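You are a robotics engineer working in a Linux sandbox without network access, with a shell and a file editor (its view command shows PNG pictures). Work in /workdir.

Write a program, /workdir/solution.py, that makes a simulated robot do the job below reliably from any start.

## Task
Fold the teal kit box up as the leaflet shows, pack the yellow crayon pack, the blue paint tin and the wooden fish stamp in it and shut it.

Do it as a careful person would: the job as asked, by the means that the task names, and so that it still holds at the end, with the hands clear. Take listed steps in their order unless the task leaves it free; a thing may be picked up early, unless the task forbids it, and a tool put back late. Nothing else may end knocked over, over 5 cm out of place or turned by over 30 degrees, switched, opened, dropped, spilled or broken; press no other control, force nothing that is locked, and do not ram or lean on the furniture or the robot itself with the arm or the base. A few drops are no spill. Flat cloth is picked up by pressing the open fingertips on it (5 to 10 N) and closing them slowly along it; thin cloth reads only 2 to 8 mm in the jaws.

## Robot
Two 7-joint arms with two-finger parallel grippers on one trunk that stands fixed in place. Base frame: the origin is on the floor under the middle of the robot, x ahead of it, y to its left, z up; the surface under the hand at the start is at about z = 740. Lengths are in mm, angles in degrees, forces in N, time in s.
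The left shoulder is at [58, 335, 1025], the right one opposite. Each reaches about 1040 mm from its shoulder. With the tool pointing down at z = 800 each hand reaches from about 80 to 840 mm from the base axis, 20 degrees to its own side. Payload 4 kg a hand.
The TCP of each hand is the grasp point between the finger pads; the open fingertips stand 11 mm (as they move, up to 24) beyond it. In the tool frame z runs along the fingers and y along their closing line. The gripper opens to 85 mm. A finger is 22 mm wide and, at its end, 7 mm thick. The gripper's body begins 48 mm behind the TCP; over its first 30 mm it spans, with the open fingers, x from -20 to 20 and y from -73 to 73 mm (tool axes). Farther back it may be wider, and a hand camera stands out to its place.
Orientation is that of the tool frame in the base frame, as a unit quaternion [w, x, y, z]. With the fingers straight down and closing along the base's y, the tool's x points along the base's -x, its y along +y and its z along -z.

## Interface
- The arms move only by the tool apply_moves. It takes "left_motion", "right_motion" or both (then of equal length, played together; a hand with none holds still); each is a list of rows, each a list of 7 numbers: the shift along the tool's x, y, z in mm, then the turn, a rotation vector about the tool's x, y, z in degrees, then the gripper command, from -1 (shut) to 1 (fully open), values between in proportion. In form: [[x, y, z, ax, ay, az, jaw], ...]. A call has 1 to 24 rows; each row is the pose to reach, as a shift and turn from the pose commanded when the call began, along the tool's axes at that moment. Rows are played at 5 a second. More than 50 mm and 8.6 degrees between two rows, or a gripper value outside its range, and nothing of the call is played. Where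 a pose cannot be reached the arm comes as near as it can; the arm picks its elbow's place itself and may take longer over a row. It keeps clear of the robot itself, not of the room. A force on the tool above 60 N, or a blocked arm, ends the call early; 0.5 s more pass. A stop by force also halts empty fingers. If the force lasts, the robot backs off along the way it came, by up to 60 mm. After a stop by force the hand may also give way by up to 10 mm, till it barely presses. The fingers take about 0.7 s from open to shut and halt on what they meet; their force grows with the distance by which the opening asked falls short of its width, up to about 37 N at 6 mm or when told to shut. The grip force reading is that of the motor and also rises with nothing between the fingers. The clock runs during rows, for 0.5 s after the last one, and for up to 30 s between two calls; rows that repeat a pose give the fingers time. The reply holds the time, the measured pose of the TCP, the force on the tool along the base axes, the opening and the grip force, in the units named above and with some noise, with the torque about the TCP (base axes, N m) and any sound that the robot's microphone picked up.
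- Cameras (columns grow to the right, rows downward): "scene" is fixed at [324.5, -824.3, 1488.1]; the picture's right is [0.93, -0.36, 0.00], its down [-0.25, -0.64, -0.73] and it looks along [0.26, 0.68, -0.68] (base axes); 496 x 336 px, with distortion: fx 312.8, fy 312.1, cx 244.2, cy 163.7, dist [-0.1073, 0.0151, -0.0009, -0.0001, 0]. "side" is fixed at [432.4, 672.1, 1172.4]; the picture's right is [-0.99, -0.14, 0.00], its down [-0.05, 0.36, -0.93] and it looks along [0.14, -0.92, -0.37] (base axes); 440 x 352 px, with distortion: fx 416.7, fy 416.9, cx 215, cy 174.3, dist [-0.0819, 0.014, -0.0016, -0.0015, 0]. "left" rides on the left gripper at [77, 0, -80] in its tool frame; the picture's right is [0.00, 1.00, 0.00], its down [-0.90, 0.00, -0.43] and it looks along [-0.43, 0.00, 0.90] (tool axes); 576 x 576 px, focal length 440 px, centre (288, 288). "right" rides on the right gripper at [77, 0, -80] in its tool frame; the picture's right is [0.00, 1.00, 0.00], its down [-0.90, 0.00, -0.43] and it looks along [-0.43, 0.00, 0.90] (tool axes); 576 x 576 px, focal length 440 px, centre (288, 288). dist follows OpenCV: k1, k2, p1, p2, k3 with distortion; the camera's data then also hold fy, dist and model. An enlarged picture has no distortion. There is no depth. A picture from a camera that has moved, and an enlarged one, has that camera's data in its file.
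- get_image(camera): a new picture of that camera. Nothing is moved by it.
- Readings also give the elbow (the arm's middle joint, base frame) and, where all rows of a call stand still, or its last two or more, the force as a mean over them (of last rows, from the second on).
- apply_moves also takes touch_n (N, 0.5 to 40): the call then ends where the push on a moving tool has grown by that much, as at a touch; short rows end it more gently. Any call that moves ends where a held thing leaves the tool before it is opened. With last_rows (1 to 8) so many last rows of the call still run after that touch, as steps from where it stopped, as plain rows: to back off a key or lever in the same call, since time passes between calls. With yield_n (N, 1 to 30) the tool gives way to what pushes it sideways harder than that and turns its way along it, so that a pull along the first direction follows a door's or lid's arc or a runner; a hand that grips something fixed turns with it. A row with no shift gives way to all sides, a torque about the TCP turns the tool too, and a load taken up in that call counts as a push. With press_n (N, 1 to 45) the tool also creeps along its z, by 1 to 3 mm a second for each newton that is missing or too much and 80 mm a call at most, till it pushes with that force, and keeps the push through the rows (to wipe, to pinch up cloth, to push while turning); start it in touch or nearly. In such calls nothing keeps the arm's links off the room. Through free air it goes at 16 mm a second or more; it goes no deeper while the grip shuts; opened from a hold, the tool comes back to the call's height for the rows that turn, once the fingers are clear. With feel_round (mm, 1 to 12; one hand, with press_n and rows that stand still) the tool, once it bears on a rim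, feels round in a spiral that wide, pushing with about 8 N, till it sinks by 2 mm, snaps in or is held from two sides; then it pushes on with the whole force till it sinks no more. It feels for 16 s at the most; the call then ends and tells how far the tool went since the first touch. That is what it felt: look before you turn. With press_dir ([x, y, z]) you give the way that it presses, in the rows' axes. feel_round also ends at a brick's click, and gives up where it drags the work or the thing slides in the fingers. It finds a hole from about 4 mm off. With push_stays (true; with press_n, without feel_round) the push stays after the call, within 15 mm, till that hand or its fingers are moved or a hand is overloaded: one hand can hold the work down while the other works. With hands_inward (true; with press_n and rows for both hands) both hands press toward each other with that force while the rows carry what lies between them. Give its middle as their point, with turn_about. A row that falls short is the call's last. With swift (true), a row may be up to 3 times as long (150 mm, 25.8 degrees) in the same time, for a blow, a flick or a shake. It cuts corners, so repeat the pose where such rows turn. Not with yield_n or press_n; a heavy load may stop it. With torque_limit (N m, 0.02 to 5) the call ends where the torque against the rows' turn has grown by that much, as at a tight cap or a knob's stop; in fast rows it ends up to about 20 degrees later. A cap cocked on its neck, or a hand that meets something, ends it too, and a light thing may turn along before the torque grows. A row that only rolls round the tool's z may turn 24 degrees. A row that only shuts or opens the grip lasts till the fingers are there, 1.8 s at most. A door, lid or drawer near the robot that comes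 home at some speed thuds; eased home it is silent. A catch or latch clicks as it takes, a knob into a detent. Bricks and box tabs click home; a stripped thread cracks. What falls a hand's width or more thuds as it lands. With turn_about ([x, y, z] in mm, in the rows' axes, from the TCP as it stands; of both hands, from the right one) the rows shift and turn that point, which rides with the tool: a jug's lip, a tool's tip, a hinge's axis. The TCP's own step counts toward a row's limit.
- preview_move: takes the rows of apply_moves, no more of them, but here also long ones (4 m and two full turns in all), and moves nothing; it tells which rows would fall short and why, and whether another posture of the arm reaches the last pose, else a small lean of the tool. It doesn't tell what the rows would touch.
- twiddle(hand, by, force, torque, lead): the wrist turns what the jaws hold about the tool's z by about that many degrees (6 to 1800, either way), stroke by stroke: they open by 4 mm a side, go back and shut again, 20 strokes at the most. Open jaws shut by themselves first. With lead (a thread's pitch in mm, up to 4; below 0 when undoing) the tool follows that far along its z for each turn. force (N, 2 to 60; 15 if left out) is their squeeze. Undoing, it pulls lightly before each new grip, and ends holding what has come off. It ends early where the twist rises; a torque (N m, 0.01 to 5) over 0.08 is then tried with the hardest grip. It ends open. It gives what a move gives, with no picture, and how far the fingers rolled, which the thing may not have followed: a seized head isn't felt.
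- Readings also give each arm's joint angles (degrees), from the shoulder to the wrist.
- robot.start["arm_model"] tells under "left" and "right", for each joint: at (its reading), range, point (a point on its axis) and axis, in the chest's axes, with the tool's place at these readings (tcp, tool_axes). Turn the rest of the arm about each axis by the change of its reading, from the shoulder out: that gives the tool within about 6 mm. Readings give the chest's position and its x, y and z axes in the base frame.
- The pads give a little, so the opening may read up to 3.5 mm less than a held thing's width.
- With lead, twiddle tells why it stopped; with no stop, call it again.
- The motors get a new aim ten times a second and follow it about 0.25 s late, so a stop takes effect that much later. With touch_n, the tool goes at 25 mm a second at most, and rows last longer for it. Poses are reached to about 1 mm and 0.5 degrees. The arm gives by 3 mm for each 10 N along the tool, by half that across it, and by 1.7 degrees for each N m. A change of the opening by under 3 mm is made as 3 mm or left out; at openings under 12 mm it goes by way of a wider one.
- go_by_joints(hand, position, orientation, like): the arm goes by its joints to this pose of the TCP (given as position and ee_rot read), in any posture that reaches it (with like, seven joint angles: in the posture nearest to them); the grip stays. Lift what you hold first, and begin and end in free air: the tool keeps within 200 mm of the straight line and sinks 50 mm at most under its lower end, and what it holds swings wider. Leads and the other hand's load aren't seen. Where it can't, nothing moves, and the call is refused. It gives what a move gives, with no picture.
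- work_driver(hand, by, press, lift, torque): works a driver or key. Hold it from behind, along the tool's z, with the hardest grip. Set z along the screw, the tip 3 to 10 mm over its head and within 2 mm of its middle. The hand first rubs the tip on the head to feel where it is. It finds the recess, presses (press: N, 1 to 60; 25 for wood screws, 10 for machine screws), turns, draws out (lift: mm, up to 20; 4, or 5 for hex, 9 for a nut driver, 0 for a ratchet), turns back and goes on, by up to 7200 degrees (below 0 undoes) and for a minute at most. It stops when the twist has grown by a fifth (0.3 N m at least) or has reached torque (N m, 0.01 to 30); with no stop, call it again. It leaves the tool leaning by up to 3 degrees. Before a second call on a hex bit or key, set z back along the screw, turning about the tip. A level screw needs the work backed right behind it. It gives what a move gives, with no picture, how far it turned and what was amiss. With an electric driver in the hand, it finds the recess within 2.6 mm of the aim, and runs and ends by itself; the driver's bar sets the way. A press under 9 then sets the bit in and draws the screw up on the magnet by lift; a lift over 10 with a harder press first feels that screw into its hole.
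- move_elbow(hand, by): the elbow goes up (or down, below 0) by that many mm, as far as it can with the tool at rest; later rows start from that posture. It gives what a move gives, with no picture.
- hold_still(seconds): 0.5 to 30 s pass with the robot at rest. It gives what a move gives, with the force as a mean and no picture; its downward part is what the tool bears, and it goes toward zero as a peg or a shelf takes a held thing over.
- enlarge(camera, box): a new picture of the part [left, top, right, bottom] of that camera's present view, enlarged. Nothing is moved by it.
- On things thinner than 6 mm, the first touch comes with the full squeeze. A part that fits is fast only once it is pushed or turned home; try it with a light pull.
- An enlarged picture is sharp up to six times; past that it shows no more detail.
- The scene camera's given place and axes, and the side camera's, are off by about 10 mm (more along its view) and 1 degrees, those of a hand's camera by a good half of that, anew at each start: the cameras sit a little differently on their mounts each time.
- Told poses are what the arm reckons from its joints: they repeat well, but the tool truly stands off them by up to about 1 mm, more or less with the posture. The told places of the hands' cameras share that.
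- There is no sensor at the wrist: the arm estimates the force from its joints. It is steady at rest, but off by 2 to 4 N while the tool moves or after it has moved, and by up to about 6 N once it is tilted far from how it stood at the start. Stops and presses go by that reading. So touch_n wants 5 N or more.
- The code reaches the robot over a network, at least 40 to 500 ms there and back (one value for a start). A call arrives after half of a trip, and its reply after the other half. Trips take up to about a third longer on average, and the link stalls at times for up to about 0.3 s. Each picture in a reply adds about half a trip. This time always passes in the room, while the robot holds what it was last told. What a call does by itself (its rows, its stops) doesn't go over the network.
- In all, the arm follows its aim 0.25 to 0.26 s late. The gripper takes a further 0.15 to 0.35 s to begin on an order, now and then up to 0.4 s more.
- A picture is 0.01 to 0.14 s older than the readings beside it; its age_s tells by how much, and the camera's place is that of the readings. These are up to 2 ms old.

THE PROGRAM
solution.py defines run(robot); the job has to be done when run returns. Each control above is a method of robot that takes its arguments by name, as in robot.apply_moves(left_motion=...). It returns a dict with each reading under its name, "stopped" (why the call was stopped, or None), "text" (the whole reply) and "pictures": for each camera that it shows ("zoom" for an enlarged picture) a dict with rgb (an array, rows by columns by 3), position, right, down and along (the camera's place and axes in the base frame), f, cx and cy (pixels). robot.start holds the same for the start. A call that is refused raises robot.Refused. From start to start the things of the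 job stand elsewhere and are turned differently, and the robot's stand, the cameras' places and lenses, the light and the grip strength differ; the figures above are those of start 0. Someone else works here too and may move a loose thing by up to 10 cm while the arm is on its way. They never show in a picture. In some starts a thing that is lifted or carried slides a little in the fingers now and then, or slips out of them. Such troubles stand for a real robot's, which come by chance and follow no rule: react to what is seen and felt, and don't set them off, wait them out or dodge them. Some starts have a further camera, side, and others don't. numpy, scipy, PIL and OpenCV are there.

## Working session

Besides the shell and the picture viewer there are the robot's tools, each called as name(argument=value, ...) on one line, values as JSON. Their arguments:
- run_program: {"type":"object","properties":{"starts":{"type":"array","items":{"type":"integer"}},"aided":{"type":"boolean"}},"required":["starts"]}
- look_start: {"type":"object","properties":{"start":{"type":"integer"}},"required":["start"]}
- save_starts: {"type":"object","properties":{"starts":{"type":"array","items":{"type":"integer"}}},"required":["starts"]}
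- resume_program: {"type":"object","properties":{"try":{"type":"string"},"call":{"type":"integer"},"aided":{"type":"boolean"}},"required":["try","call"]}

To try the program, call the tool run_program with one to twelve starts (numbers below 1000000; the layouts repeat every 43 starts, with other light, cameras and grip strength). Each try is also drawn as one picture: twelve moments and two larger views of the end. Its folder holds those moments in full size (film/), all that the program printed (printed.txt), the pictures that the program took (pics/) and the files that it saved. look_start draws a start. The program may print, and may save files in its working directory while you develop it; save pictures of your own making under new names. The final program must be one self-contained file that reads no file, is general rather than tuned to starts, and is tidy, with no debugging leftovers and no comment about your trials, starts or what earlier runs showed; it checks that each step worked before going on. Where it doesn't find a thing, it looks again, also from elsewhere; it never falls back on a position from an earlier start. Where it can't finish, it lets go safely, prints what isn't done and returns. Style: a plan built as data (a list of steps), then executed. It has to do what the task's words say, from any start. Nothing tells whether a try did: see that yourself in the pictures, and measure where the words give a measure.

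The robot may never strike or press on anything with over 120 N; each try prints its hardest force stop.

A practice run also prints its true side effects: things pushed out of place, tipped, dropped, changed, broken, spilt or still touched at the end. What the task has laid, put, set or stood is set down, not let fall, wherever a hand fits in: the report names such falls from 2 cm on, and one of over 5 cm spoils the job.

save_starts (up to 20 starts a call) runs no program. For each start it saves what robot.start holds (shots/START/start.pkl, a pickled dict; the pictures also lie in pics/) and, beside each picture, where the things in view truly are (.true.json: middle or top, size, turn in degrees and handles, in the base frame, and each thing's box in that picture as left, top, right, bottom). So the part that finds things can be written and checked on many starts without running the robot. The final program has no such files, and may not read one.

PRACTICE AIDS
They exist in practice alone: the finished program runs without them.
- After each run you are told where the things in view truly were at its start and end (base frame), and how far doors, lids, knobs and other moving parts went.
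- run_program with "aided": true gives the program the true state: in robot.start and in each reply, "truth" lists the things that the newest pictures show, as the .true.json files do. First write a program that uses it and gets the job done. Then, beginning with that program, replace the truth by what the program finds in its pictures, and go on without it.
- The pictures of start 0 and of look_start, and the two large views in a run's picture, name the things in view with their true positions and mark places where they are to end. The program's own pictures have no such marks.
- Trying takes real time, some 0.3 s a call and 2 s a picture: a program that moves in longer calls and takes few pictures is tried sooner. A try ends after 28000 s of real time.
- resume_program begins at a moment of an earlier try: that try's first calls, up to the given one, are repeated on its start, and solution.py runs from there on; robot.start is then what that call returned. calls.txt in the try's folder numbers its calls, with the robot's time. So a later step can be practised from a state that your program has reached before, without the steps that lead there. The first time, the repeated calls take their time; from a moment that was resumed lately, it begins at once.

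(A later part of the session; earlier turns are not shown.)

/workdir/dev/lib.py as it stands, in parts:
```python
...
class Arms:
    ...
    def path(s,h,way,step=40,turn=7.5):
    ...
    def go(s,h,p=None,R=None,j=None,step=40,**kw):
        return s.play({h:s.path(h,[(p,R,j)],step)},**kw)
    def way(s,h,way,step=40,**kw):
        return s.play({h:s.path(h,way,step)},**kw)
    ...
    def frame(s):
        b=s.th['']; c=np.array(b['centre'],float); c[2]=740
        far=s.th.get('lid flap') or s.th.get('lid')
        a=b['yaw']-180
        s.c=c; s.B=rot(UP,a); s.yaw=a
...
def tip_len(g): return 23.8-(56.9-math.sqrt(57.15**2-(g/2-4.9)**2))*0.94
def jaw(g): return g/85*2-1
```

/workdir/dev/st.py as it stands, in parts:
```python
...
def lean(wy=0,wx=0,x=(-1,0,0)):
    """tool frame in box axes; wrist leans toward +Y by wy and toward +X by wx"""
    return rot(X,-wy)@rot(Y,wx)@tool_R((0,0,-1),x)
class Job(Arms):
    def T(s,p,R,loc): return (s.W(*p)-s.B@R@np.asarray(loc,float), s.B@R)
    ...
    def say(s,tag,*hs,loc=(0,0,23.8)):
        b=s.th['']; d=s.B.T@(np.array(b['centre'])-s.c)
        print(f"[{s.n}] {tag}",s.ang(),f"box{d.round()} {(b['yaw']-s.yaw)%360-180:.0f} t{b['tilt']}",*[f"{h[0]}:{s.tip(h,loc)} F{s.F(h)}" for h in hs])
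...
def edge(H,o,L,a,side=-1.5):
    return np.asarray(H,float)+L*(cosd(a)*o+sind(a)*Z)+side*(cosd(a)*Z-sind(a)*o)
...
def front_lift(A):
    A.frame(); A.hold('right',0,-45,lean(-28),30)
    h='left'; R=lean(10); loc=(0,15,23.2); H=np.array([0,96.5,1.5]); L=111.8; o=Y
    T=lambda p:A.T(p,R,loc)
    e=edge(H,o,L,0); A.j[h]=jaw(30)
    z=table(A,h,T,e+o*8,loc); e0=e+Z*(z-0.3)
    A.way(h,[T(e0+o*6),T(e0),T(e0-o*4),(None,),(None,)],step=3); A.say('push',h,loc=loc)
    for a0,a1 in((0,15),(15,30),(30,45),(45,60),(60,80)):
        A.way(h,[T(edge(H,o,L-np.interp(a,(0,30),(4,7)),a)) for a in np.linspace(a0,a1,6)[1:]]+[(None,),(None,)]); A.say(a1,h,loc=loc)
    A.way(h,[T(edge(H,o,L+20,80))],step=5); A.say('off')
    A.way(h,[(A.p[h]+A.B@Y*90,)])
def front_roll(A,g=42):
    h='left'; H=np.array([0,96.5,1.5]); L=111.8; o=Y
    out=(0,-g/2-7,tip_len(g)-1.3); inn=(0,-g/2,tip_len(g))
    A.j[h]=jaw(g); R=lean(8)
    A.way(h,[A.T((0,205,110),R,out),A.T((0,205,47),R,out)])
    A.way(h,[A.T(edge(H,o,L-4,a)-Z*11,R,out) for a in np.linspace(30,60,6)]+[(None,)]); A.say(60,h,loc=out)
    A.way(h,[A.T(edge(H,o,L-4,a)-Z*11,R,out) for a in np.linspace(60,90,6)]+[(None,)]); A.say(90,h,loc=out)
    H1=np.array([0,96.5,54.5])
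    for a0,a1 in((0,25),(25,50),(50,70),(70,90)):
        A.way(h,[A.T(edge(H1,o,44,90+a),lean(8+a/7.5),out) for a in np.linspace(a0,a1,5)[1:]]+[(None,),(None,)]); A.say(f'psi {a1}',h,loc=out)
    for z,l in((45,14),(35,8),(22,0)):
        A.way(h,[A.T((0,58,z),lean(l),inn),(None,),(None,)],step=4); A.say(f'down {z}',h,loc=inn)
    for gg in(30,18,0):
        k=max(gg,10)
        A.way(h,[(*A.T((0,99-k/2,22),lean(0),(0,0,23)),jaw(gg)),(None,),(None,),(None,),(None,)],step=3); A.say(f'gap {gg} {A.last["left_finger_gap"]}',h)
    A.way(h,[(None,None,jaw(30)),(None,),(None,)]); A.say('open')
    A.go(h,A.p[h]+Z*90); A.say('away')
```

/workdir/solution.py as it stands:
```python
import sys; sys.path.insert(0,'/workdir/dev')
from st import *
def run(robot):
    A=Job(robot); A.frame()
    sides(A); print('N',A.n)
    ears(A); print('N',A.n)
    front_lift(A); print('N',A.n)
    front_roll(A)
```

run_program(starts=[11], aided=true)

```text
start 11: the program ran to its end; ended at 215 s after 90 calls; force stops 0; side effects: kitbox is still touched; picture: runs/026_start11/film.png
truly, at the start (base frame, mm): teal kit box middle [579.0, -87.0, 741.0], turned -179.0 degrees; yellow crayon pack middle [670.0, 222.0, 757.0], turned -84.0 degrees; teal kit box inside top [579.0, -88.0, 743.0], turned -179.0 degrees; blue paint tin middle [585.0, 213.0, 757.0], turned -84.0 degrees; wooden fish stamp middle [503.0, 204.0, 758.0], turned -84.0 degrees; teal kit box right side middle [461.0, -88.0, 741.0], turned to 0.0 degrees (shut 90.0, open 0.0); teal kit box right back ear middle [463.0, -211.0, 741.0], turned to 0.0 degrees (shut 90.0, open 0.0); goods board middle [585.0, 213.0, 744.0], turned -84.0 degrees; teal kit box back wall middle [581.0, -210.0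, 741.0], turned to -0.0 degrees (shut 90.0, open 0.0); teal kit box right front ear middle [460.0, 35.0, 741.0], turned to -0.0 degrees (shut 90.0, open 0.0); teal kit box inner wall middle [577.0, 96.0, 741.0], turned to -0.0 degrees (shut 90.0, open 0.0); teal kit box right lid wing middle [474.0, -333.0, 741.0], turned to 0.0 degrees (shut 90.0, open 0.0); teal kit box wall top middle [577.0, 67.0, 741.0], turned to -0.0 degrees (shut 90.0, open 0.0); teal kit box front wall middle [578.0, 37.0, 741.0], turned to -0.0 degrees (shut 90.0, open 0.0); teal kit box lid middle [582.0, -328.0, 741.0], turned to 0.0 degrees (shut 90.0, open 0.0); teal kit box left side middle [697.0, -85.0, 741.0], turned to 0.0 degrees (shut 90.0, open 0.0)
truly, at the end (base frame, mm): teal kit box middle [581.0, -87.0, 741.0], turned -179.0 degrees; yellow crayon pack middle [670.0, 222.0, 757.0], turned -84.0 degrees; teal kit box inside top [581.0, -89.0, 743.0], turned -179.0 degrees; blue paint tin middle [585.0, 213.0, 757.0], turned -84.0 degrees; wooden fish stamp middle [503.0, 204.0, 758.0], turned -84.0 degrees; teal kit box back wall middle [583.0, -211.0, 741.0], turned to 0.2 degrees (shut 90.0, open 0.0); teal kit box left back ear middle [649.0, -190.0, 771.0], turned to 70.6 degrees (shut 90.0, open 0.0); teal kit box right back ear middle [516.0, -191.0, 771.0], turned to 70.5 degrees (shut 90.0, open 0.0); teal kit box left side middle [676.0, -86.0, 768.0], turned to 83.7 degrees (shut 90.0, open 0.0); teal kit box right side middle [487.0, -88.0, 768.0], turned to 83.9 degrees (shut 90.0, open 0.0); teal kit box left front ear middle [647.0, 17.0, 771.0], turned to 69.8 degrees (shut 90.0, open 0.0); teal kit box right front ear middle [513.0, 15.0, 771.0], turned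 to 69.6 degrees (shut 90.0, open 0.0); teal kit box front wall middle [580.0, 36.0, 743.0], turned to 3.6 degrees (shut 90.0, open 0.0); teal kit box wall top middle [579.0, 66.0, 745.0], turned to -1.4 degrees (shut 90.0, open 0.0); teal kit box inner wall middle [579.0, 95.0, 746.0], turned to -1.0 degrees (shut 90.0, open 0.0); teal kit box lid middle [584.0, -329.0, 742.0], turned to -0.2 degrees (shut 90.0, open 0.0)
truly, parts that move: teal kit box right side turns from 90 (shut) to 0 (open) degrees: 0 at the start, 0 to 162.4 on the way, 83.9 at the end; teal kit box right back ear turns from 90 (shut) to 0 (open) degrees: 0 at the start, -78.8 to 136 on the way, 70.5 at the end; teal kit box back wall turns from 90 (shut) to 0 (open) degrees: -0 at the start, -0 to 0.3 on the way, 0.2 at the end; teal kit box right front ear turns from 90 (shut) to 0 (open) degrees: -0 at the start, -78.8 to 135.8 on the way, 69.6 at the end; teal kit box inner wall turns from 90 (shut) to 0 (open) degrees: -0 at the start, -1 to 10.4 on the way, -1 at the end; teal kit box right lid wing turns from 90 (shut) to 0 (open) degrees: 0 at the start, 0 to 0 on the way, -0 at the end; teal kit box wall top turns from 90 (shut) to 0 (open) degrees: -0 at the start, -1.4 to 11.5 on the way, -1.4 at the end; teal kit box front wall turns from 90 (shut) to 0 (open) degrees: -0 at the start, -0 to 16.8 on the way, 3.6 at the end
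 t0 l:[-52.7  69.4  21.7] F[ 1.9  1.5 -1.2]
[58] ear rel nS=86 nBE=71 nFE=70 fS=84 fFE=70 fBE=71 box[0. 0. 1.] 0 t0
N 60
[65] hold nS=86 nBE=71 nFE=70 fS=84 fFE=70 fBE=71 box[0. 1. 1.] 0 t0 r:[  1.2 -45.9   3.1] F[ 0.6 -0.5 28.3]
[68] push nS=86 nBE=71 nFE=70 fS=84 fFE=70 fBE=71 box[0. 1. 1.] 0 t0 l:[  1.  206.2   1.5] F[0.1 6.  2. ]
[69] 15 nS=86 nBE=71 nFE=70 h2=5 h1=6 h0=8 fS=84 fFE=70 fBE=71 box[0. 1. 1.] 0 t0 l:[  1.  202.4  26.2] F[ 0.1  5.5 -0.5]
[70] 30 nS=86 nBE=71 nFE=70 h2=10 h1=12 h0=17 fS=84 fFE=70 fBE=71 box[0. 1. 1.] 0 t0 l:[  0.8 191.1  51.5] F[ 1.2  5.2 -1.8]
[71] 45 nS=84 nBE=71 nFE=70 h0=4 fS=84 fFE=70 fBE=71 box[0. 1. 1.] 0 t0 l:[  0.3 171.4  74.6] F[ 0.8  1.9 -1.4]
[72] 60 nS=84 nBE=71 nFE=70 h0=4 fS=84 fFE=70 fBE=71 box[0. 1. 1.] 0 t0 l:[  0.6 149.3  91.2] F[0.7 1.2 0.8]
[73] 80 nS=84 nBE=71 nFE=70 h0=4 fS=84 fFE=70 fBE=71 box[0. 1. 1.] 0 t0 l:[  0.5 116.3 104.2] F[ 0.7  0.9 -0.3]
[74] off nS=84 nBE=71 nFE=70 h0=4 fS=84 fFE=70 fBE=71 box[0. 1. 1.] 0 t0
N 75
[77] 60 nS=84 nBE=71 nFE=70 h0=4 fS=84 fFE=70 fBE=71 box[0. 1. 1.] 0 t0 l:[  0.2 150.9  83.3] F[0.7 0.9 0.5]
[78] 90 nS=84 nBE=71 nFE=70 h0=4 fS=84 fFE=70 fBE=71 box[0. 1. 1.] 0 t0 l:[ 0.2 96.9 97.8] F[ 0.5 -0.9 -0.2]
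[79] psi 25 nS=84 nBE=71 nFE=70 h0=4 fS=84 fFE=70 fBE=71 box[0. 1. 1.] 0 t0 l:[-0.  79.1 94.4] F[ 0.7  2.3 -0.4]
[80] psi 50 nS=84 nBE=70 nFE=70 h0=4 fS=84 fFE=70 fBE=71 box[0. 1. 1.] 0 t0 l:[ 0.2 63.4 83.5] F[-0.7  1.2  1.3]
[81] psi 70 nS=84 nBE=70 nFE=70 h0=4 fS=84 fFE=70 fBE=71 box[0. 1. 1.] 0 t0 l:[ 0.  54.9 71.2] F[0.2 1.7 0.4]
[82] psi 90 nS=84 nBE=70 nFE=70 h0=4 fS=84 fFE=70 fBE=71 box[0. 1. 1.] 0 t0 l:[ 0.3 52.4 55.9] F[-0.4  0.3  0.7]
[83] down 45 nS=84 nBE=70 nFE=70 h0=4 fS=84 fFE=70 fBE=71 box[0. 1. 1.] 0 t0 l:[ 0.8 57.5 45.1] F[-0.8  0.2 -0.6]
[84] down 35 nS=84 nBE=70 nFE=70 h0=4 fS=84 fFE=70 fBE=71 box[0. 1. 1.] 0 t0 l:[ 0.4 57.8 34.9] F[0.7 0.9 2. ]
[85] down 22 nS=84 nBE=70 nFE=70 h0=4 fS=84 fFE=70 fBE=71 box[0. 1. 1.] 0 t0 l:[ 0.2 57.7 22.2] F[ 0.1 -0.5  0.3]
[86] gap 30 30.0 nS=84 nBE=70 nFE=70 h0=4 fS=84 fFE=70 fBE=71 box[0. 1. 1.] 0 t0 l:[ 0.6 83.1 21. ] F[ 0.7 -1.2 -0.9]
[87] gap 18 18.0 nS=84 nBE=70 nFE=70 h0=4 fS=84 fFE=70 fBE=71 box[0. 1. 1.] 0 t0 l:[ 0.5 89.6 21.3] F[ 0.7 -0.9  1. ]
[88] gap 0 0.0 nS=84 nBE=70 nFE=70 h0=4 fS=84 fFE=70 fBE=71 box[0. 1. 1.] 0 t0 l:[ 0.4 93.6 21.1] F[-0.3 -0.9  0.5]
[89] open nS=84 nBE=70 nFE=70 h0=4 fS=84 fFE=70 fBE=71 box[0. 1. 1.] 0 t0
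[90] away nS=84 nBE=70 nFE=70 h0=4 fS=84 fFE=70 fBE=71 box[0. 1. 1.] 0 t0
```

```bash
cd /workdir; head -22 runs/026_start11/printed.txt | cut -c1-220
```

```text
[5] hold  box[0. 0. 1.] 0 t0 l:[-14.    4.5   5.5] F[-2.3  4.6 35.2]
[8] push z-0.0 fS=4 box[0. 0. 1.] 0 t0 r:[144.3 -16.    3.8] F[16.   1.9 -1.9] l:[-25.    4.3   5.4] F[-8.4  6.  36.4]
[9] lifted fS=48 box[0. 0. 1.] 0 t0 r:[126.9 -16.3  40.1] F[ 9.5 -1.1  1.8]
[11] .. fS=148 fFE=-30 fBE=-30 box[0. 0. 1.] 0 t0 r:[ 56.6 -16.4  24.1] F[ 4.9 -4.7 19.6]
[12] .. fS=162 fFE=-79 fBE=-79 box[0. 0. 1.] 0 t0 r:[ 52.2 -16.2  14.7] F[ 2.6 -5.7 43.9]
[12] top fS=162 fFE=-79 fBE=-79 box[0. 0. 1.] 0 t0 r:[ 52.2 -16.2  14.7] F[ 2.6 -5.7 43.9]
[13] rel fS=91 fFE=-42 fBE=-42 box[0. 0. 1.] 0 t0
[20] hold fS=91 fFE=-42 fBE=-42 box[ 1. -0.  1.] 0 t0 l:[26.   4.4  5.5] F[-1.8  2.  33.1]
[23] push z0.1 fS=91 fFE=-42 fBE=-42 box[ 1. -0.  1.] 0 t0 r:[-143.9  -15.3    0.1] F[-12.8  -0.2   5.1] l:[37.   4.6  5.9] F[ 5.6 -1.4 30.3]
[24] lifted nS=40 fS=91 fFE=-42 fBE=-42 box[ 1. -0.  1.] 0 t0 r:[-131.5  -15.7   34.3] F[-16.3  -2.3   4.5]
[26] .. nS=161 nBE=-76 nFE=-76 fS=91 fFE=-42 fBE=-42 box[ 1. -0.  1.] 0 t0 r:[-52.6 -16.8  15.9] F[-8.7 -4.7 19.5]
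[27] .. nS=162 nBE=-79 nFE=-79 fS=91 fFE=-42 fBE=-42 box[ 1. -0.  1.] 0 t0 r:[-51.8 -16.8  14.6] F[-20.3 -10.   43.3]
[27] top nS=162 nBE=-79 nFE=-79 fS=91 fFE=-42 fBE=-42 box[ 1. -0.  1.] 0 t0 r:[-51.8 -16.8  14.6] F[-20.3 -10.   43.3]
[28] rel nS=91 nBE=-42 nFE=-42 fS=91 fFE=-42 fBE=-42 box[ 1. -0.  1.] 0 t0
N 30
[35] hold nS=91 nBE=-42 nFE=-42 fS=91 fFE=-42 fBE=-42 box[ 1. -0.  1.] 0 t0 l:[15.8 19.2  4.5] F[-1.4  2.5 30.5]
[37] ear 90 nS=91 nBE=-42 nFE=-42 fS=89 fFE=-42 fBE=95 box[ 1. -0.  1.] 0 t0 r:[  49.3 -103.1   20.7] F[ 2.  -1.7 -0.9]
[38] ear 140 nS=91 nBE=-42 nFE=-42 fS=87 fFE=-42 fBE=138 box[ 1. -0.  1.] 0 t0 r:[ 53.  -70.7  21.9] F[ 0.3 -0.5 -2.1]
[39] ear rel nS=91 nBE=-42 nFE=-42 fS=85 fFE=-42 fBE=71 box[ 1. -0.  1.] 0 t0
[41] ear 90 nS=90 nBE=94 nFE=-42 fS=85 fFE=-42 fBE=71 box[0. 0. 1.] 0 t0 r:[ -49.2 -102.5   20.9] F[-0.4 -1.  -1.2]
[42] ear 140 nS=88 nBE=136 nFE=-42 fS=85 fFE=-42 fBE=71 box[0. 0. 1.] 0 t0 r:[-53.2 -71.3  22.3] F[ 2.6 -0.8 -1.6]
[43] ear rel nS=86 nBE=71 nFE=-42 fS=85 fFE=-42 fBE=71 box[0. 0. 1.] 0 t0
```

```bash
cd /workdir; python3 - <<'E'
s=open('dev/st.py').read()
s=s.replace("T(e0-o*4),(None,),(None,)],step=3)","T(e0-o*6),(None,),(None,)],step=3)").replace("np.interp(a,(0,30),(4,7))","np.interp(a,(0,30),(6,10))")
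s=s.replace("((0,15),(15,30),(30,45),(45,60),(60,80))","((0,30),(30,45),(45,70),(70,100))").replace("T(edge(H,o,L+20,80))],step=5)","T(edge(H,o,L+15,100))],step=5)")
s+='''
def square(A):
    h='left'
    for sx in (1,-1):
        R=lean(20); loc=(11*sx,0,23.8)
        A.j[h]=-1
        A.way(h,[A.T((115*sx,60,150),R,loc),A.T((115*sx,60,40),R,loc)])
        A.way(h,[A.T((88*sx,60,40),R,loc),(None,),(None,)],step=4); A.say('sq',h,loc=loc)
        A.way(h,[A.T((115*sx,60,40),R,loc)],step=4); A.way(h,[A.T((115*sx,60,150),R,loc)]); A.say('sq rel')
'''
s=s.replace("A.T((0,205,110),R,out),A.T((0,205,47),R,out)","A.T((0,190,150),R,out),A.T((0,190,65),R,out)").replace("np.linspace(30,60,6)","np.linspace(45,60,3)")
open('dev/st.py','w').write(s)
E
cat > dev/e2.py <<'E'
import sys; sys.path.insert(0,'/workdir/dev')
from st import *
def run(robot):
    A=Job(robot); A.frame()
    front_lift(A); print('N',A.n)
    square(A); print('N',A.n)
    front_roll(A)
E
cp dev/e2.py solution.py
```

```text
(no output)
```

resume_program(try="026_start11", call=60, aided=true)

```text
start 11: the program ran to its end; ended at 231 s after 37 calls; force stops 0; side effects: kitbox is still touched; picture: runs/027_start11/film.png
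truly, at the start (base frame, mm): teal kit box middle [579.0, -87.0, 741.0], turned -179.0 degrees; yellow crayon pack middle [670.0, 222.0, 757.0], turned -84.0 degrees; teal kit box inside top [579.0, -88.0, 743.0], turned -179.0 degrees; blue paint tin middle [585.0, 213.0, 757.0], turned -84.0 degrees; wooden fish stamp middle [503.0, 204.0, 758.0], turned -84.0 degrees; teal kit box right side middle [461.0, -88.0, 741.0], turned to 0.0 degrees (shut 90.0, open 0.0); teal kit box right back ear middle [463.0, -211.0, 741.0], turned to 0.0 degrees (shut 90.0, open 0.0); goods board middle [585.0, 213.0, 744.0], turned -84.0 degrees; teal kit box back wall middle [581.0, -210.0, 741.0], turned to -0.0 degrees (shut 90.0, open 0.0); teal kit box right front ear middle [460.0, 35.0, 741.0], turned to -0.0 degrees (shut 90.0, open 0.0); teal kit box inner wall middle [577.0, 96.0, 741.0], turned to -0.0 degrees (shut 90.0, open 0.0); teal kit box right lid wing middle [474.0, -333.0, 741.0], turned to 0.0 degrees (shut 90.0, open 0.0); teal kit box wall top middle [577.0, 67.0, 741.0], turned to -0.0 degrees (shut 90.0, open 0.0); teal kit box front wall middle [578.0, 37.0, 741.0], turned to -0.0 degrees (shut 90.0, open 0.0); teal kit box lid middle [582.0, -328.0, 741.0], turned to 0.0 degrees (shut 90.0, open 0.0); teal kit box left side middle [697.0, -85.0, 741.0], turned to 0.0 degrees (shut 90.0, open 0.0)
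truly, at the end (base frame, mm): teal kit box middle [581.0, -87.0, 741.0], turned -179.0 degrees; yellow crayon pack middle [670.0, 222.0, 757.0], turned -84.0 degrees; teal kit box inside top [581.0, -89.0, 743.0], turned -179.0 degrees; blue paint tin middle [585.0, 213.0, 757.0], turned -84.0 degrees; wooden fish stamp middle [503.0, 204.0, 758.0], turned -84.0 degrees; teal kit box back wall middle [583.0, -211.0, 741.0], turned to 0.2 degrees (shut 90.0, open 0.0); teal kit box left back ear middle [645.0, -190.0, 767.0], turned to 70.6 degrees (shut 90.0, open 0.0); teal kit box right back ear middle [519.0, -191.0, 767.0], turned to 70.5 degrees (shut 90.0, open 0.0); teal kit box left side middle [672.0, -86.0, 768.0], turned to 92.0 degrees (shut 90.0, open 0.0); teal kit box right side middle [491.0, -89.0, 768.0], turned to 92.0 degrees (shut 90.0, open 0.0); teal kit box left front ear middle [643.0, 17.0, 767.0], turned to 69.8 degrees (shut 90.0, open 0.0); teal kit box right front ear middle [517.0, 15.0, 767.0], turned to 69.5 degrees (shut 90.0, open 0.0); teal kit box front wall middle [580.0, 36.0, 742.0], turned to -0.0 degrees (shut 90.0, open 0.0); teal kit box wall top middle [579.0, 66.0, 742.0], turned to 2.6 degrees (shut 90.0, open 0.0); teal kit box inner wall middle [579.0, 95.0, 742.0], turned to -1.5 degrees (shut 90.0, open 0.0); teal kit box lid middle [584.0, -329.0, 742.0], turned to -0.1 degrees (shut 90.0, open 0.0)
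truly, parts that move: teal kit box right side turns from 90 (shut) to 0 (open) degrees: 0 at the start, 0 to 162.4 on the way, 92 at the end; teal kit box right back ear turns from 90 (shut) to 0 (open) degrees: 0 at the start, -78.8 to 136 on the way, 70.5 at the end; teal kit box back wall turns from 90 (shut) to 0 (open) degrees: -0 at the start, -0 to 0.3 on the way, 0.2 at the end; teal kit box right front ear turns from 90 (shut) to 0 (open) degrees: -0 at the start, -78.8 to 135.8 on the way, 69.5 at the end; teal kit box inner wall turns from 90 (shut) to 0 (open) degrees: -0 at the start, -1.6 to 13.6 on the way, -1.5 at the end; teal kit box right lid wing turns from 90 (shut) to 0 (open) degrees: 0 at the start, 0 to 0 on the way, -0 at the end; teal kit box wall top turns from 90 (shut) to 0 (open) degrees: -0 at the start, -0 to 14.6 on the way, 2.6 at the end; teal kit box front wall turns from 90 (shut) to 0 (open) degrees: -0 at the start, -0 to 13.4 on the way, -0 at the end
 t0 l:[  0.8 205.7   1.4] F[0.1 6.5 3.1]
[9] 30 nS=86 nBE=71 nFE=70 h2=14 h1=15 h0=13 fS=84 fFE=70 fBE=71 box[0. 0. 1.] 0 t0 l:[  0.5 189.7  50.4] F[-0.5  7.8  1.2]
[10] 45 nS=86 nBE=71 nFE=70 h2=-2 h1=2 fS=84 fFE=70 fBE=71 box[0. 0. 1.] 0 t0 l:[  0.7 168.7  72.4] F[ 0.6  0.6 -0.9]
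[11] 70 nS=86 nBE=71 nFE=70 h2=-2 h1=2 fS=84 fFE=70 fBE=71 box[0. 0. 1.] 0 t0 l:[  0.1 131.7  96.4] F[ 0.2  1.3 -0.1]
[12] 100 nS=86 nBE=71 nFE=70 h2=-2 h1=2 fS=84 fFE=70 fBE=71 box[0. 0. 1.] 0 t0 l:[  0.3  79.2 101.7] F[0.7 2.4 1.3]
[13] off nS=86 nBE=71 nFE=70 h2=-2 h1=2 fS=84 fFE=70 fBE=71 box[0. 0. 1.] 0 t0
N 14
[16] sq nS=86 nBE=71 nFE=70 h2=-2 h1=3 fS=92 fFE=70 fBE=71 box[0. 0. 1.] 0 t0 l:[91.5 59.7 40.3] F[ 6.  -0.6  0.5]
[18] sq rel nS=86 nBE=71 nFE=70 h2=-2 h1=3 fS=92 fFE=70 fBE=71 box[0. 0. 1.] 0 t0
[20] sq nS=92 nBE=70 nFE=70 h1=3 fS=92 fFE=70 fBE=71 box[0. 0. 1.] 0 t0 l:[-91.9  59.4  40. ] F[-8.7  2.7  3.5]
[22] sq rel nS=92 nBE=70 nFE=70 h1=3 fS=92 fFE=70 fBE=71 box[0. 0. 1.] 0 t0
N 22
[24] 60 nS=92 nBE=70 nFE=70 h1=3 fS=92 fFE=70 fBE=71 box[0. 0. 1.] 0 t0 l:[  0.4 150.6  83. ] F[ 0.5  1.7 -0.7]
[25] 90 nS=92 nBE=70 nFE=70 h1=3 fS=92 fFE=70 fBE=71 box[0. 0. 1.] 0 t0 l:[ 0.1 97.2 98.3] F[ 0.2  1.  -0.5]
[26] psi 25 nS=92 nBE=70 nFE=70 h1=3 fS=92 fFE=70 fBE=71 box[0. 0. 1.] 0 t0 l:[ 0.4 78.4 95.2] F[-0.6  1.3  0.3]
[27] psi 50 nS=92 nBE=70 nFE=70 h1=3 fS=92 fFE=70 fBE=71 box[0. 0. 1.] 0 t0 l:[ 0.9 63.2 84. ] F[0.5 0.3 1. ]
[28] psi 70 nS=92 nBE=70 nFE=70 h1=3 fS=92 fFE=70 fBE=71 box[0. 0. 1.] 0 t0 l:[ 0.1 55.2 70.7] F[0.5 0.5 1.3]
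[29] psi 90 nS=92 nBE=70 nFE=70 h1=3 fS=92 fFE=70 fBE=71 box[0. 0. 1.] 0 t0 l:[ 0.1 52.3 56. ] F[-0.4  0.9  0. ]
[30] down 45 nS=92 nBE=70 nFE=70 h1=3 fS=92 fFE=70 fBE=71 box[0. 0. 1.] 0 t0 l:[ 0.3 57.6 45.3] F[ 1.  -0.   0.3]
[31] down 35 nS=92 nBE=70 nFE=70 h1=3 fS=92 fFE=70 fBE=71 box[0. 0. 1.] 0 t0 l:[ 0.4 57.1 34.6] F[ 0.9 -0.  -0.7]
[32] down 22 nS=92 nBE=70 nFE=70 h1=3 fS=92 fFE=70 fBE=71 box[0. 0. 1.] 0 t0 l:[ 0.6 57.2 22.7] F[-0.7  0.1 -0.6]
[33] gap 30 30.4 nS=92 nBE=70 nFE=70 h1=3 fS=92 fFE=70 fBE=71 box[0. 0. 1.] 0 t0 l:[ 1.  83.6 21.4] F[-0.1 -1.3 -0.3]
[34] gap 18 18.4 nS=92 nBE=70 nFE=70 h1=3 fS=92 fFE=70 fBE=71 box[0. 0. 1.] 0 t0 l:[ 0.6 88.9 21.6] F[ 0.5 -0.   0.5]
[35] gap 0 0.0 nS=92 nBE=70 nFE=70 h1=3 fS=92 fFE=70 fBE=71 box[0. 0. 1.] 0 t0 l:[ 0.4 92.9 21.3] F[ 1.1 -1.5 -0.1]
[36] open nS=92 nBE=70 nFE=70 h1=3 fS=92 fFE=70 fBE=71 box[0. 1. 1.] 0 t0
[37] away nS=92 nBE=70 nFE=70 h1=3 fS=92 fFE=70 fBE=71 box[0. 1. 1.] 0 t0
```

```bash
cd /workdir; python3 - <<'E'
s=open('dev/st.py').read()
a=s.index("    for a0,a1 in((0,30),(30,45)"); b=s.index("    A.way(h,[T(edge(H,o,L+15,100))]")
s=s[:a]+'''    A.way(h,[T(edge(H,o,L-np.interp(a,(0,30),(6,9)),a)) for a in np.linspace(0,24,9)[1:]]+[(None,),(None,)]); A.say(24,h,loc=loc)
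    A.way(h,[T(edge(H,o,L-np.interp(a,(0,30),(4,9)),a)) for a in np.linspace(24,5,9)[1:]]+[T(edge(H,o,L+5,4)),T(e0+o*5)],step=3); A.say('down',h,loc=loc)
    A.way(h,[T(e0-o*5),(None,),(None,)],step=3); A.say('push',h,loc=loc)
    for a0,a1 in((4,30),(30,45),(45,70),(70,100)):
        A.way(h,[T(edge(H,o,L-np.interp(a,(0,30,70),(5,8,4)),a)-Z*np.interp(a,(4,70),(8,14))) for a in np.linspace(a0,a1,6)[1:]]+[(None,),(None,)]); A.say(a1,h,loc=loc)
'''+s[b:]
open('dev/st.py','w').write(s)
E
```

```text
(no output)
```

resume_program(try="026_start11", call=60, aided=true)

```text
start 11: the program ran to its end; ended at 243 s after 40 calls; force stops 0; side effects: kitbox is still touched; picture: runs/028_start11/film.png
truly, at the start (base frame, mm): teal kit box middle [579.0, -87.0, 741.0], turned -179.0 degrees; yellow crayon pack middle [670.0, 222.0, 757.0], turned -84.0 degrees; teal kit box inside top [579.0, -88.0, 743.0], turned -179.0 degrees; blue paint tin middle [585.0, 213.0, 757.0], turned -84.0 degrees; wooden fish stamp middle [503.0, 204.0, 758.0], turned -84.0 degrees; teal kit box right side middle [461.0, -88.0, 741.0], turned to 0.0 degrees (shut 90.0, open 0.0); teal kit box right back ear middle [463.0, -211.0, 741.0], turned to 0.0 degrees (shut 90.0, open 0.0); goods board middle [585.0, 213.0, 744.0], turned -84.0 degrees; teal kit box back wall middle [581.0, -210.0, 741.0], turned to -0.0 degrees (shut 90.0, open 0.0); teal kit box right front ear middle [460.0, 35.0, 741.0], turned to -0.0 degrees (shut 90.0, open 0.0); teal kit box inner wall middle [577.0, 96.0, 741.0], turned to -0.0 degrees (shut 90.0, open 0.0); teal kit box right lid wing middle [474.0, -333.0, 741.0], turned to 0.0 degrees (shut 90.0, open 0.0); teal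 kit box wall top middle [577.0, 67.0, 741.0], turned to -0.0 degrees (shut 90.0, open 0.0); teal kit box front wall middle [578.0, 37.0, 741.0], turned to -0.0 degrees (shut 90.0, open 0.0); teal kit box lid middle [582.0, -328.0, 741.0], turned to 0.0 degrees (shut 90.0, open 0.0); teal kit box left side middle [697.0, -85.0, 741.0], turned to 0.0 degrees (shut 90.0, open 0.0)
truly, at the end (base frame, mm): teal kit box middle [581.0, -83.0, 741.0], turned -179.0 degrees; yellow crayon pack middle [670.0, 222.0, 757.0], turned -84.0 degrees; teal kit box inside top [581.0, -85.0, 743.0], turned -179.0 degrees; blue paint tin middle [585.0, 213.0, 757.0], turned -84.0 degrees; wooden fish stamp middle [503.0, 204.0, 758.0], turned -84.0 degrees; teal kit box back wall middle [583.0, -206.0, 741.0], turned to 0.0 degrees (shut 90.0, open 0.0); teal kit box inner wall middle [579.0, 24.0, 805.0], turned to 34.8 degrees (shut 90.0, open 0.0); teal kit box left back ear middle [647.0, -185.0, 768.0], turned to 70.5 degrees (shut 90.0, open 0.0); teal kit box right back ear middle [519.0, -187.0, 768.0], turned to 70.5 degrees (shut 90.0, open 0.0); teal kit box wall top middle [579.0, 46.0, 786.0], turned to 56.4 degrees (shut 90.0, open 0.0); teal kit box left side middle [673.0, -81.0, 768.0], turned to 89.9 degrees (shut 90.0, open 0.0); teal kit box right side middle [489.0, -84.0, 768.0], turned to 89.8 degrees (shut 90.0, open 0.0); teal kit box front wall middle [579.0, 30.0, 762.0], turned to 51.5 degrees (shut 90.0, open 0.0); teal kit box left front ear middle [642.0, 13.0, 768.0], turned to 87.2 degrees (shut 90.0, open 0.0); teal kit box right front ear middle [517.0, 11.0, 768.0], turned to 87.2 degrees (shut 90.0, open 0.0); teal kit box lid middle [585.0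, -324.0, 741.0], turned to -0.0 degrees (shut 90.0, open 0.0)
truly, parts that move: teal kit box right side turns from 90 (shut) to 0 (open) degrees: 0 at the start, 0 to 92 on the way, 89.8 at the end; teal kit box right back ear turns from 90 (shut) to 0 (open) degrees: 0 at the start, 0 to 70.6 on the way, 70.5 at the end; teal kit box back wall turns from 90 (shut) to 0 (open) degrees: -0 at the start, -0 to 0.2 on the way, 0 at the end; teal kit box right front ear turns from 90 (shut) to 0 (open) degrees: -0 at the start, -0 to 91.1 on the way, 87.2 at the end; teal kit box inner wall turns from 90 (shut) to 0 (open) degrees: -0 at the start, -0 to 65.4 on the way, 34.8 at the end; teal kit box right lid wing turns from 90 (shut) to 0 (open) degrees: 0 at the start, 0 to 0 on the way, 0 at the end; teal kit box wall top turns from 90 (shut) to 0 (open) degrees: -0 at the start, -0 to 98.2 on the way, 56.4 at the end; teal kit box front wall turns from 90 (shut) to 0 (open) degrees: -0 at the start, -0 to 90.5 on the way, 51.5 at the end
 nFE=73 h2=14 h1=42 h0=38 fS=80 fFE=73 fBE=71 box[0. 0. 1.] 0 t0 l:[  0.3 135.8  88.2] F[0.1 3.5 0.8]
[15] 100 nS=78 nBE=71 nFE=85 h2=12 h1=46 h0=72 fS=77 fFE=84 fBE=71 box[0. 0. 1.] 0 t0 l:[ 0.  78.6 94.6] F[1.  1.8 3.4]
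[16] off nS=78 nBE=71 nFE=70 h1=21 h0=35 fS=77 fFE=70 fBE=71 box[0. 0. 1.] 0 t0
N 17
[19] sq nS=78 nBE=70 nFE=70 h1=21 h0=30 fS=92 fFE=88 fBE=71 box[0. 0. 1.] 0 t0 l:[91.3 59.7 40.4] F[ 6.7 -0.  -0.8]
[21] sq rel nS=78 nBE=70 nFE=70 h1=21 h0=30 fS=90 fFE=85 fBE=71 box[0. 0. 1.] 0 t0
[23] sq nS=92 nBE=70 nFE=88 h1=21 h0=29 fS=90 fFE=84 fBE=71 box[0. 0. 1.] 0 t0 l:[-92.2  59.2  40.4] F[-6.7  0.8  3.6]
[25] sq rel nS=90 nBE=70 nFE=85 h1=21 h0=29 fS=90 fFE=84 fBE=71 box[0. 0. 1.] 0 t0
N 25
[27] 60 nS=88 nBE=70 nFE=85 h2=4 h1=29 h0=46 fS=88 fFE=84 fBE=71 box[0. 0. 1.] 0 t0 l:[  0.5 151.1  82.7] F[ 0.4  2.  -0.2]
[28] 90 nS=87 nBE=70 nFE=88 h2=4 h1=30 h0=75 fS=86 fFE=88 fBE=71 box[0. 0. 1.] 0 t0 l:[ 0.4 97.8 98.4] F[-0.4  1.8  1.9]
[29] psi 25 nS=87 nBE=70 nFE=89 h2=6 h1=34 h0=82 fS=86 fFE=89 fBE=71 box[0. 0. 1.] 0 t0 l:[ 0.4 79.4 95.6] F[0.  2.3 0.3]
[30] psi 50 nS=87 nBE=70 nFE=91 h2=8 h1=42 h0=90 fS=87 fFE=91 fBE=71 box[0. 0. 1.] 0 t0 l:[ 0.7 63.1 85.3] F[1.  1.5 2.3]
[31] psi 70 nS=88 nBE=70 nFE=91 h2=12 h1=58 h0=90 fS=87 fFE=92 fBE=71 box[0. 0. 1.] 0 t0 l:[ 0.6 55.3 73. ] F[1.2 2.2 3.8]
[32] psi 90 nS=89 nBE=70 nFE=91 h2=12 h1=82 h0=90 fS=89 fFE=92 fBE=71 box[0. 0. 1.] 0 t0 l:[ 0.6 52.1 58. ] F[0.7 1.1 3.6]
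[33] down 45 nS=90 nBE=70 nFE=91 h2=11 h1=92 h0=90 fS=90 fFE=92 fBE=71 box[0. 0. 1.] 0 t0 l:[ 0.8 57.7 47.5] F[0.3 0.5 3.9]
[34] down 35 nS=90 nBE=70 nFE=90 h2=18 h1=98 h0=90 fS=90 fFE=90 fBE=71 box[0. 0. 1.] 0 t0 l:[ 0.9 56.1 38.4] F[0.3 1.5 6.4]
[35] down 22 nS=90 nBE=70 nFE=90 h2=35 h1=98 h0=90 fS=90 fFE=90 fBE=71 box[0. 0. 1.] 0 t0 l:[ 0.7 55.5 26.1] F[-0.  -0.6  4.1]
  TEXT ['stopped in row 6 (left hand): the held thing left the tool; the commanded pose is now the measured one']
[36] gap 30 31.2 nS=90 nBE=70 nFE=90 h2=48 h1=96 h0=90 fS=90 fFE=90 fBE=71 box[0. 0. 1.] 0 t0 l:[ 0.8 81.9 22.1] F[0.2 1.3 1.4]
[37] gap 18 21.1 nS=90 nBE=70 nFE=90 h2=62 h1=97 h0=89 fS=90 fFE=90 fBE=71 box[0. 1. 1.] 0 t0 l:[ 0.4 88.1 22.6] F[ 0.4 -3.   4.5]
[38] gap 0 20.4 nS=90 nBE=70 nFE=90 h2=65 h1=95 h0=89 fS=90 fFE=90 fBE=71 box[0. 4. 1.] 0 t0 l:[ 0.2 90.9 22.7] F[ 0.3 -4.5  2.7]
[39] open nS=90 nBE=70 nFE=90 h2=55 h1=94 h0=88 fS=90 fFE=90 fBE=71 box[0. 4. 1.] 0 t0
[40] away nS=90 nBE=70 nFE=87 h2=35 h1=56 h0=52 fS=90 fFE=87 fBE=70 box[0. 5. 1.] 0 t0
```

```bash
cd /workdir; head -10 runs/028_start11/printed.txt | cut -c1-220
cat > dev/e2.py <<'E'
import sys; sys.path.insert(0,'/workdir/dev')
from st import *
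def run(robot):
    A=Job(robot); A.frame(); h='left'
    for k in range(4):
        A.way(h,[(A.p[h]+Z*3,),(None,),(None,),(None,)]); A.say(f'up {A.last["left_finger_gap"]}',h,'right')
    for k in range(4):
        A.way(h,[(A.p[h]-Z*4,),(None,),(None,),(None,)]); A.say(f'dn {A.last["left_finger_gap"]}',h,'right')
    A.way(h,[(None,None,jaw(30)),(None,),(None,)]); A.say('open')
    A.go(h,A.p[h]+Z*90); A.say('away')
E
cp dev/e2.py solution.py
```

```text
restored /workdir/runs/026_start11/state.pkl
[5] hold nS=86 nBE=71 nFE=70 fS=84 fFE=70 fBE=71 box[0. 1. 1.] 0 t0 r:[  0.8 -45.7   3.6] F[ 1.6 -0.4 28.1]
[8] push nS=86 nBE=71 nFE=70 fS=84 fFE=70 fBE=71 box[0. 1. 1.] 0 t0 l:[  0.8 205.7   1.4] F[0.1 6.5 3.1]
[9] 24 nS=86 nBE=71 nFE=70 h2=10 h1=10 h0=12 fS=84 fFE=70 fBE=71 box[0. 0. 1.] 0 t0 l:[  0.6 195.7  41.3] F[-0.7  6.7 -0.5]
[10] down nS=86 nBE=71 nFE=70 fS=84 fFE=70 fBE=71 box[0. 0. 1.] 0 t0 l:[  0.5 212.9   1.3] F[ 0.3 -0.2  1.1]
[11] push nS=86 nBE=71 nFE=70 fS=84 fFE=70 fBE=71 box[0. 0. 1.] 0 t0 l:[  0.7 205.7   1.2] F[-0.   5.1  0.8]
[12] 30 nS=86 nBE=71 nFE=70 h2=14 h1=15 h0=10 fS=84 fFE=70 fBE=71 box[0. 0. 1.] 0 t0 l:[  0.7 192.7  41.7] F[-0.6  9.6  1.1]
[13] 45 nS=86 nBE=71 nFE=70 h2=14 h1=33 h0=16 fS=84 fFE=70 fBE=71 box[0. 0. 1.] 0 t0 l:[  0.5 174.8  62.7] F[ 0.   6.  -0.3]
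[14] 70 nS=80 nBE=71 nFE=73 h2=14 h1=42 h0=38 fS=80 fFE=73 fBE=71 box[0. 0. 1.] 0 t0 l:[  0.3 135.8  88.2] F[0.1 3.5 0.8]
[15] 100 nS=78 nBE=71 nFE=85 h2=12 h1=46 h0=72 fS=77 fFE=84 fBE=71 box[0. 0. 1.] 0 t0 l:[ 0.  78.6 94.6] F[1.  1.8 3.4]
```

resume_program(try="028_start11", call=98, aided=true)

```text
start 11: the program ran to its end; ended at 256 s after 10 calls; force stops 0; side effects: kitbox is still touched; picture: runs/029_start11/film.png
truly, at the start (base frame, mm): teal kit box middle [579.0, -87.0, 741.0], turned -179.0 degrees; yellow crayon pack middle [670.0, 222.0, 757.0], turned -84.0 degrees; teal kit box inside top [579.0, -88.0, 743.0], turned -179.0 degrees; blue paint tin middle [585.0, 213.0, 757.0], turned -84.0 degrees; wooden fish stamp middle [503.0, 204.0, 758.0], turned -84.0 degrees; teal kit box right side middle [461.0, -88.0, 741.0], turned to 0.0 degrees (shut 90.0, open 0.0); teal kit box right back ear middle [463.0, -211.0, 741.0], turned to 0.0 degrees (shut 90.0, open 0.0); goods board middle [585.0, 213.0, 744.0], turned -84.0 degrees; teal kit box back wall middle [581.0, -210.0, 741.0], turned to -0.0 degrees (shut 90.0, open 0.0); teal kit box right front ear middle [460.0, 35.0, 741.0], turned to -0.0 degrees (shut 90.0, open 0.0); teal kit box inner wall middle [577.0, 96.0, 741.0], turned to -0.0 degrees (shut 90.0, open 0.0); teal kit box right lid wing middle [474.0, -333.0, 741.0], turned to 0.0 degrees (shut 90.0, open 0.0); teal kit box wall top middle [577.0, 67.0, 741.0], turned to -0.0 degrees (shut 90.0, open 0.0); teal kit box front wall middle [578.0, 37.0, 741.0], turned to -0.0 degrees (shut 90.0, open 0.0); teal kit box lid middle [582.0, -328.0, 741.0], turned to 0.0 degrees (shut 90.0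, open 0.0); teal kit box left side middle [697.0, -85.0, 741.0], turned to 0.0 degrees (shut 90.0, open 0.0)
truly, at the end (base frame, mm): teal kit box middle [581.0, -82.0, 741.0], turned -179.0 degrees; yellow crayon pack middle [670.0, 222.0, 757.0], turned -84.0 degrees; teal kit box inside top [581.0, -84.0, 743.0], turned -179.0 degrees; blue paint tin middle [585.0, 213.0, 757.0], turned -84.0 degrees; wooden fish stamp middle [503.0, 204.0, 758.0], turned -84.0 degrees; teal kit box back wall middle [583.0, -205.0, 741.0], turned to 0.0 degrees (shut 90.0, open 0.0); teal kit box inner wall middle [580.0, 22.0, 801.0], turned to 46.8 degrees (shut 90.0, open 0.0); teal kit box left back ear middle [647.0, -184.0, 768.0], turned to 70.5 degrees (shut 90.0, open 0.0); teal kit box right back ear middle [519.0, -186.0, 768.0], turned to 70.5 degrees (shut 90.0, open 0.0); teal kit box wall top middle [579.0, 46.0, 786.0], turned to 56.5 degrees (shut 90.0, open 0.0); teal kit box left side middle [673.0, -81.0, 768.0], turned to 89.9 degrees (shut 90.0, open 0.0); teal kit box front wall middle [580.0, 31.0, 762.0], turned to 51.6 degrees (shut 90.0, open 0.0); teal kit box right side middle [490.0, -84.0, 768.0], turned to 89.8 degrees (shut 90.0, open 0.0); teal kit box left front ear middle [642.0, 13.0, 768.0], turned to 87.2 degrees (shut 90.0, open 0.0); teal kit box right front ear middle [518.0, 12.0, 768.0], turned to 87.2 degrees (shut 90.0, open 0.0); teal kit box lid middle [585.0, -323.0, 741.0], turned to -0.0 degrees (shut 90.0, open 0.0)
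truly, parts that move: teal kit box right side turns from 90 (shut) to 0 (open) degrees: 0 at the start, 0 to 92 on the way, 89.8 at the end; teal kit box right back ear turns from 90 (shut) to 0 (open) degrees: 0 at the start, 0 to 70.6 on the way, 70.5 at the end; teal kit box back wall turns from 90 (shut) to 0 (open) degrees: -0 at the start, -0 to 2.7 on the way, 0 at the end; teal kit box right front ear turns from 90 (shut) to 0 (open) degrees: -0 at the start, -0 to 91.1 on the way, 87.2 at the end; teal kit box inner wall turns from 90 (shut) to 0 (open) degrees: -0 at the start, -0 to 80.6 on the way, 46.8 at the end; teal kit box right lid wing turns from 90 (shut) to 0 (open) degrees: 0 at the start, 0 to 0 on the way, 0 at the end; teal kit box wall top turns from 90 (shut) to 0 (open) degrees: -0 at the start, -0 to 98.2 on the way, 56.5 at the end; teal kit box front wall turns from 90 (shut) to 0 (open) degrees: -0 at the start, -0 to 90.5 on the way, 51.6 at the end
restored /workdir/runs/028_start11/state.pkl
[1] up 20.4 nS=90 nBE=70 nFE=90 h2=66 h1=95 h0=89 fS=90 fFE=90 fBE=71 box[-1.  1.  2.] 0 t0 l:[-0.5 87.9 23.3] F[ 1.2 -5.2 -1.9] r:[  1.  -47.8   4.9] F[-1.4  2.5  3.6]
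[2] up 19.9 nS=90 nBE=70 nFE=90 h2=70 h1=92 h0=89 fS=90 fFE=90 fBE=71 box[-1.  1.  3.] 0 t1 l:[-0.6 88.6 25.4] F[ 1.1 -4.2 -2.4] r:[  0.8 -47.5   5. ] F[-1.3  2.3  4. ]
[3] up 18.8 nS=90 nBE=70 BW=2 nFE=90 h2=75 h1=88 h0=89 fS=90 fFE=90 fBE=71 box[-1.  1.  4.] 0 t2 l:[-0.6 88.7 28.6] F[ 2.4 -4.3 -3.2] r:[  0.9 -47.5   5.6] F[-1.7  2.6  5.2]
[4] up 18.0 nS=90 nBE=70 BW=3 nFE=90 h2=79 h1=86 h0=89 fS=90 fFE=90 fBE=71 box[-1.  1.  6.] 0 t3 l:[-0.5 88.8 31.8] F[ 2.  -4.2 -3.8] r:[  0.9 -47.4   6.1] F[-1.8  2.2  6.6]
[5] dn 18.0 nS=90 nBE=70 nFE=90 h2=79 h1=86 h0=89 fS=90 fFE=90 fBE=71 box[0. 1. 4.] 0 t2 l:[ 0.2 89.2 28.4] F[ 0.5 -3.8 -0.3] r:[  1.3 -47.7   5.4] F[-0.6  1.9  5.5]
[6] dn 18.0 nS=90 nBE=70 nFE=90 h2=79 h1=86 h0=89 fS=90 fFE=90 fBE=71 box[0. 1. 2.] 0 t0 l:[ 0.6 89.7 25.1] F[-1.3 -2.   0.3] r:[  1.7 -47.8   5.2] F[0.3 1.5 4.2]
[7] dn 18.0 nS=90 nBE=70 nFE=90 h2=80 h1=85 h0=89 fS=90 fFE=90 fBE=71 box[0. 1. 1.] 0 t0 l:[ 0.9 89.5 23.7] F[-1.4 -0.7  5.4] r:[  1.8 -48.3   4.9] F[0.4 1.  4.1]
[8] dn 18.0 nS=90 nBE=70 nFE=90 h2=81 h1=85 h0=89 fS=90 fFE=90 fBE=71 box[0. 1. 1.] 0 t0 l:[ 0.9 89.5 23.6] F[-2.1  0.1 11.4] r:[  1.5 -48.4   4.7] F[0.7 1.  3.9]
[9] open nS=90 nBE=70 nFE=90 h2=70 h1=83 h0=88 fS=90 fFE=90 fBE=71 box[0. 1. 1.] 0 t0
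[10] away nS=90 nBE=70 nFE=87 h2=47 h1=56 h0=52 fS=90 fFE=87 fBE=70 box[0. 2. 1.] 0 t0
```

```bash
cd /workdir; cat > dev/e2.py <<'E'
import sys; sys.path.insert(0,'/workdir/dev')
from st import *
def run(robot):
    A=Job(robot); A.frame(); h='left'; g=42;  inn=(0,-g/2,tip_len(g))
    for y,z in((66,16),(76,12),(82,14),(86,17),(90,20),(94,23),(98,24),(98,16),(96,10)):
        A.way(h,[A.T((0,y,z),lean(0),inn),(None,),(None,)],step=3); A.say(f'{y} {z}',h,'right',loc=inn)
    A.way(h,[A.T((0,72,12),lean(0),inn),(None,),(None,)],step=3); A.say('back')
    A.go(h,A.p[h]+Z*90); A.say('away')
E
cp dev/e2.py solution.py
```

```text
(no output)
```

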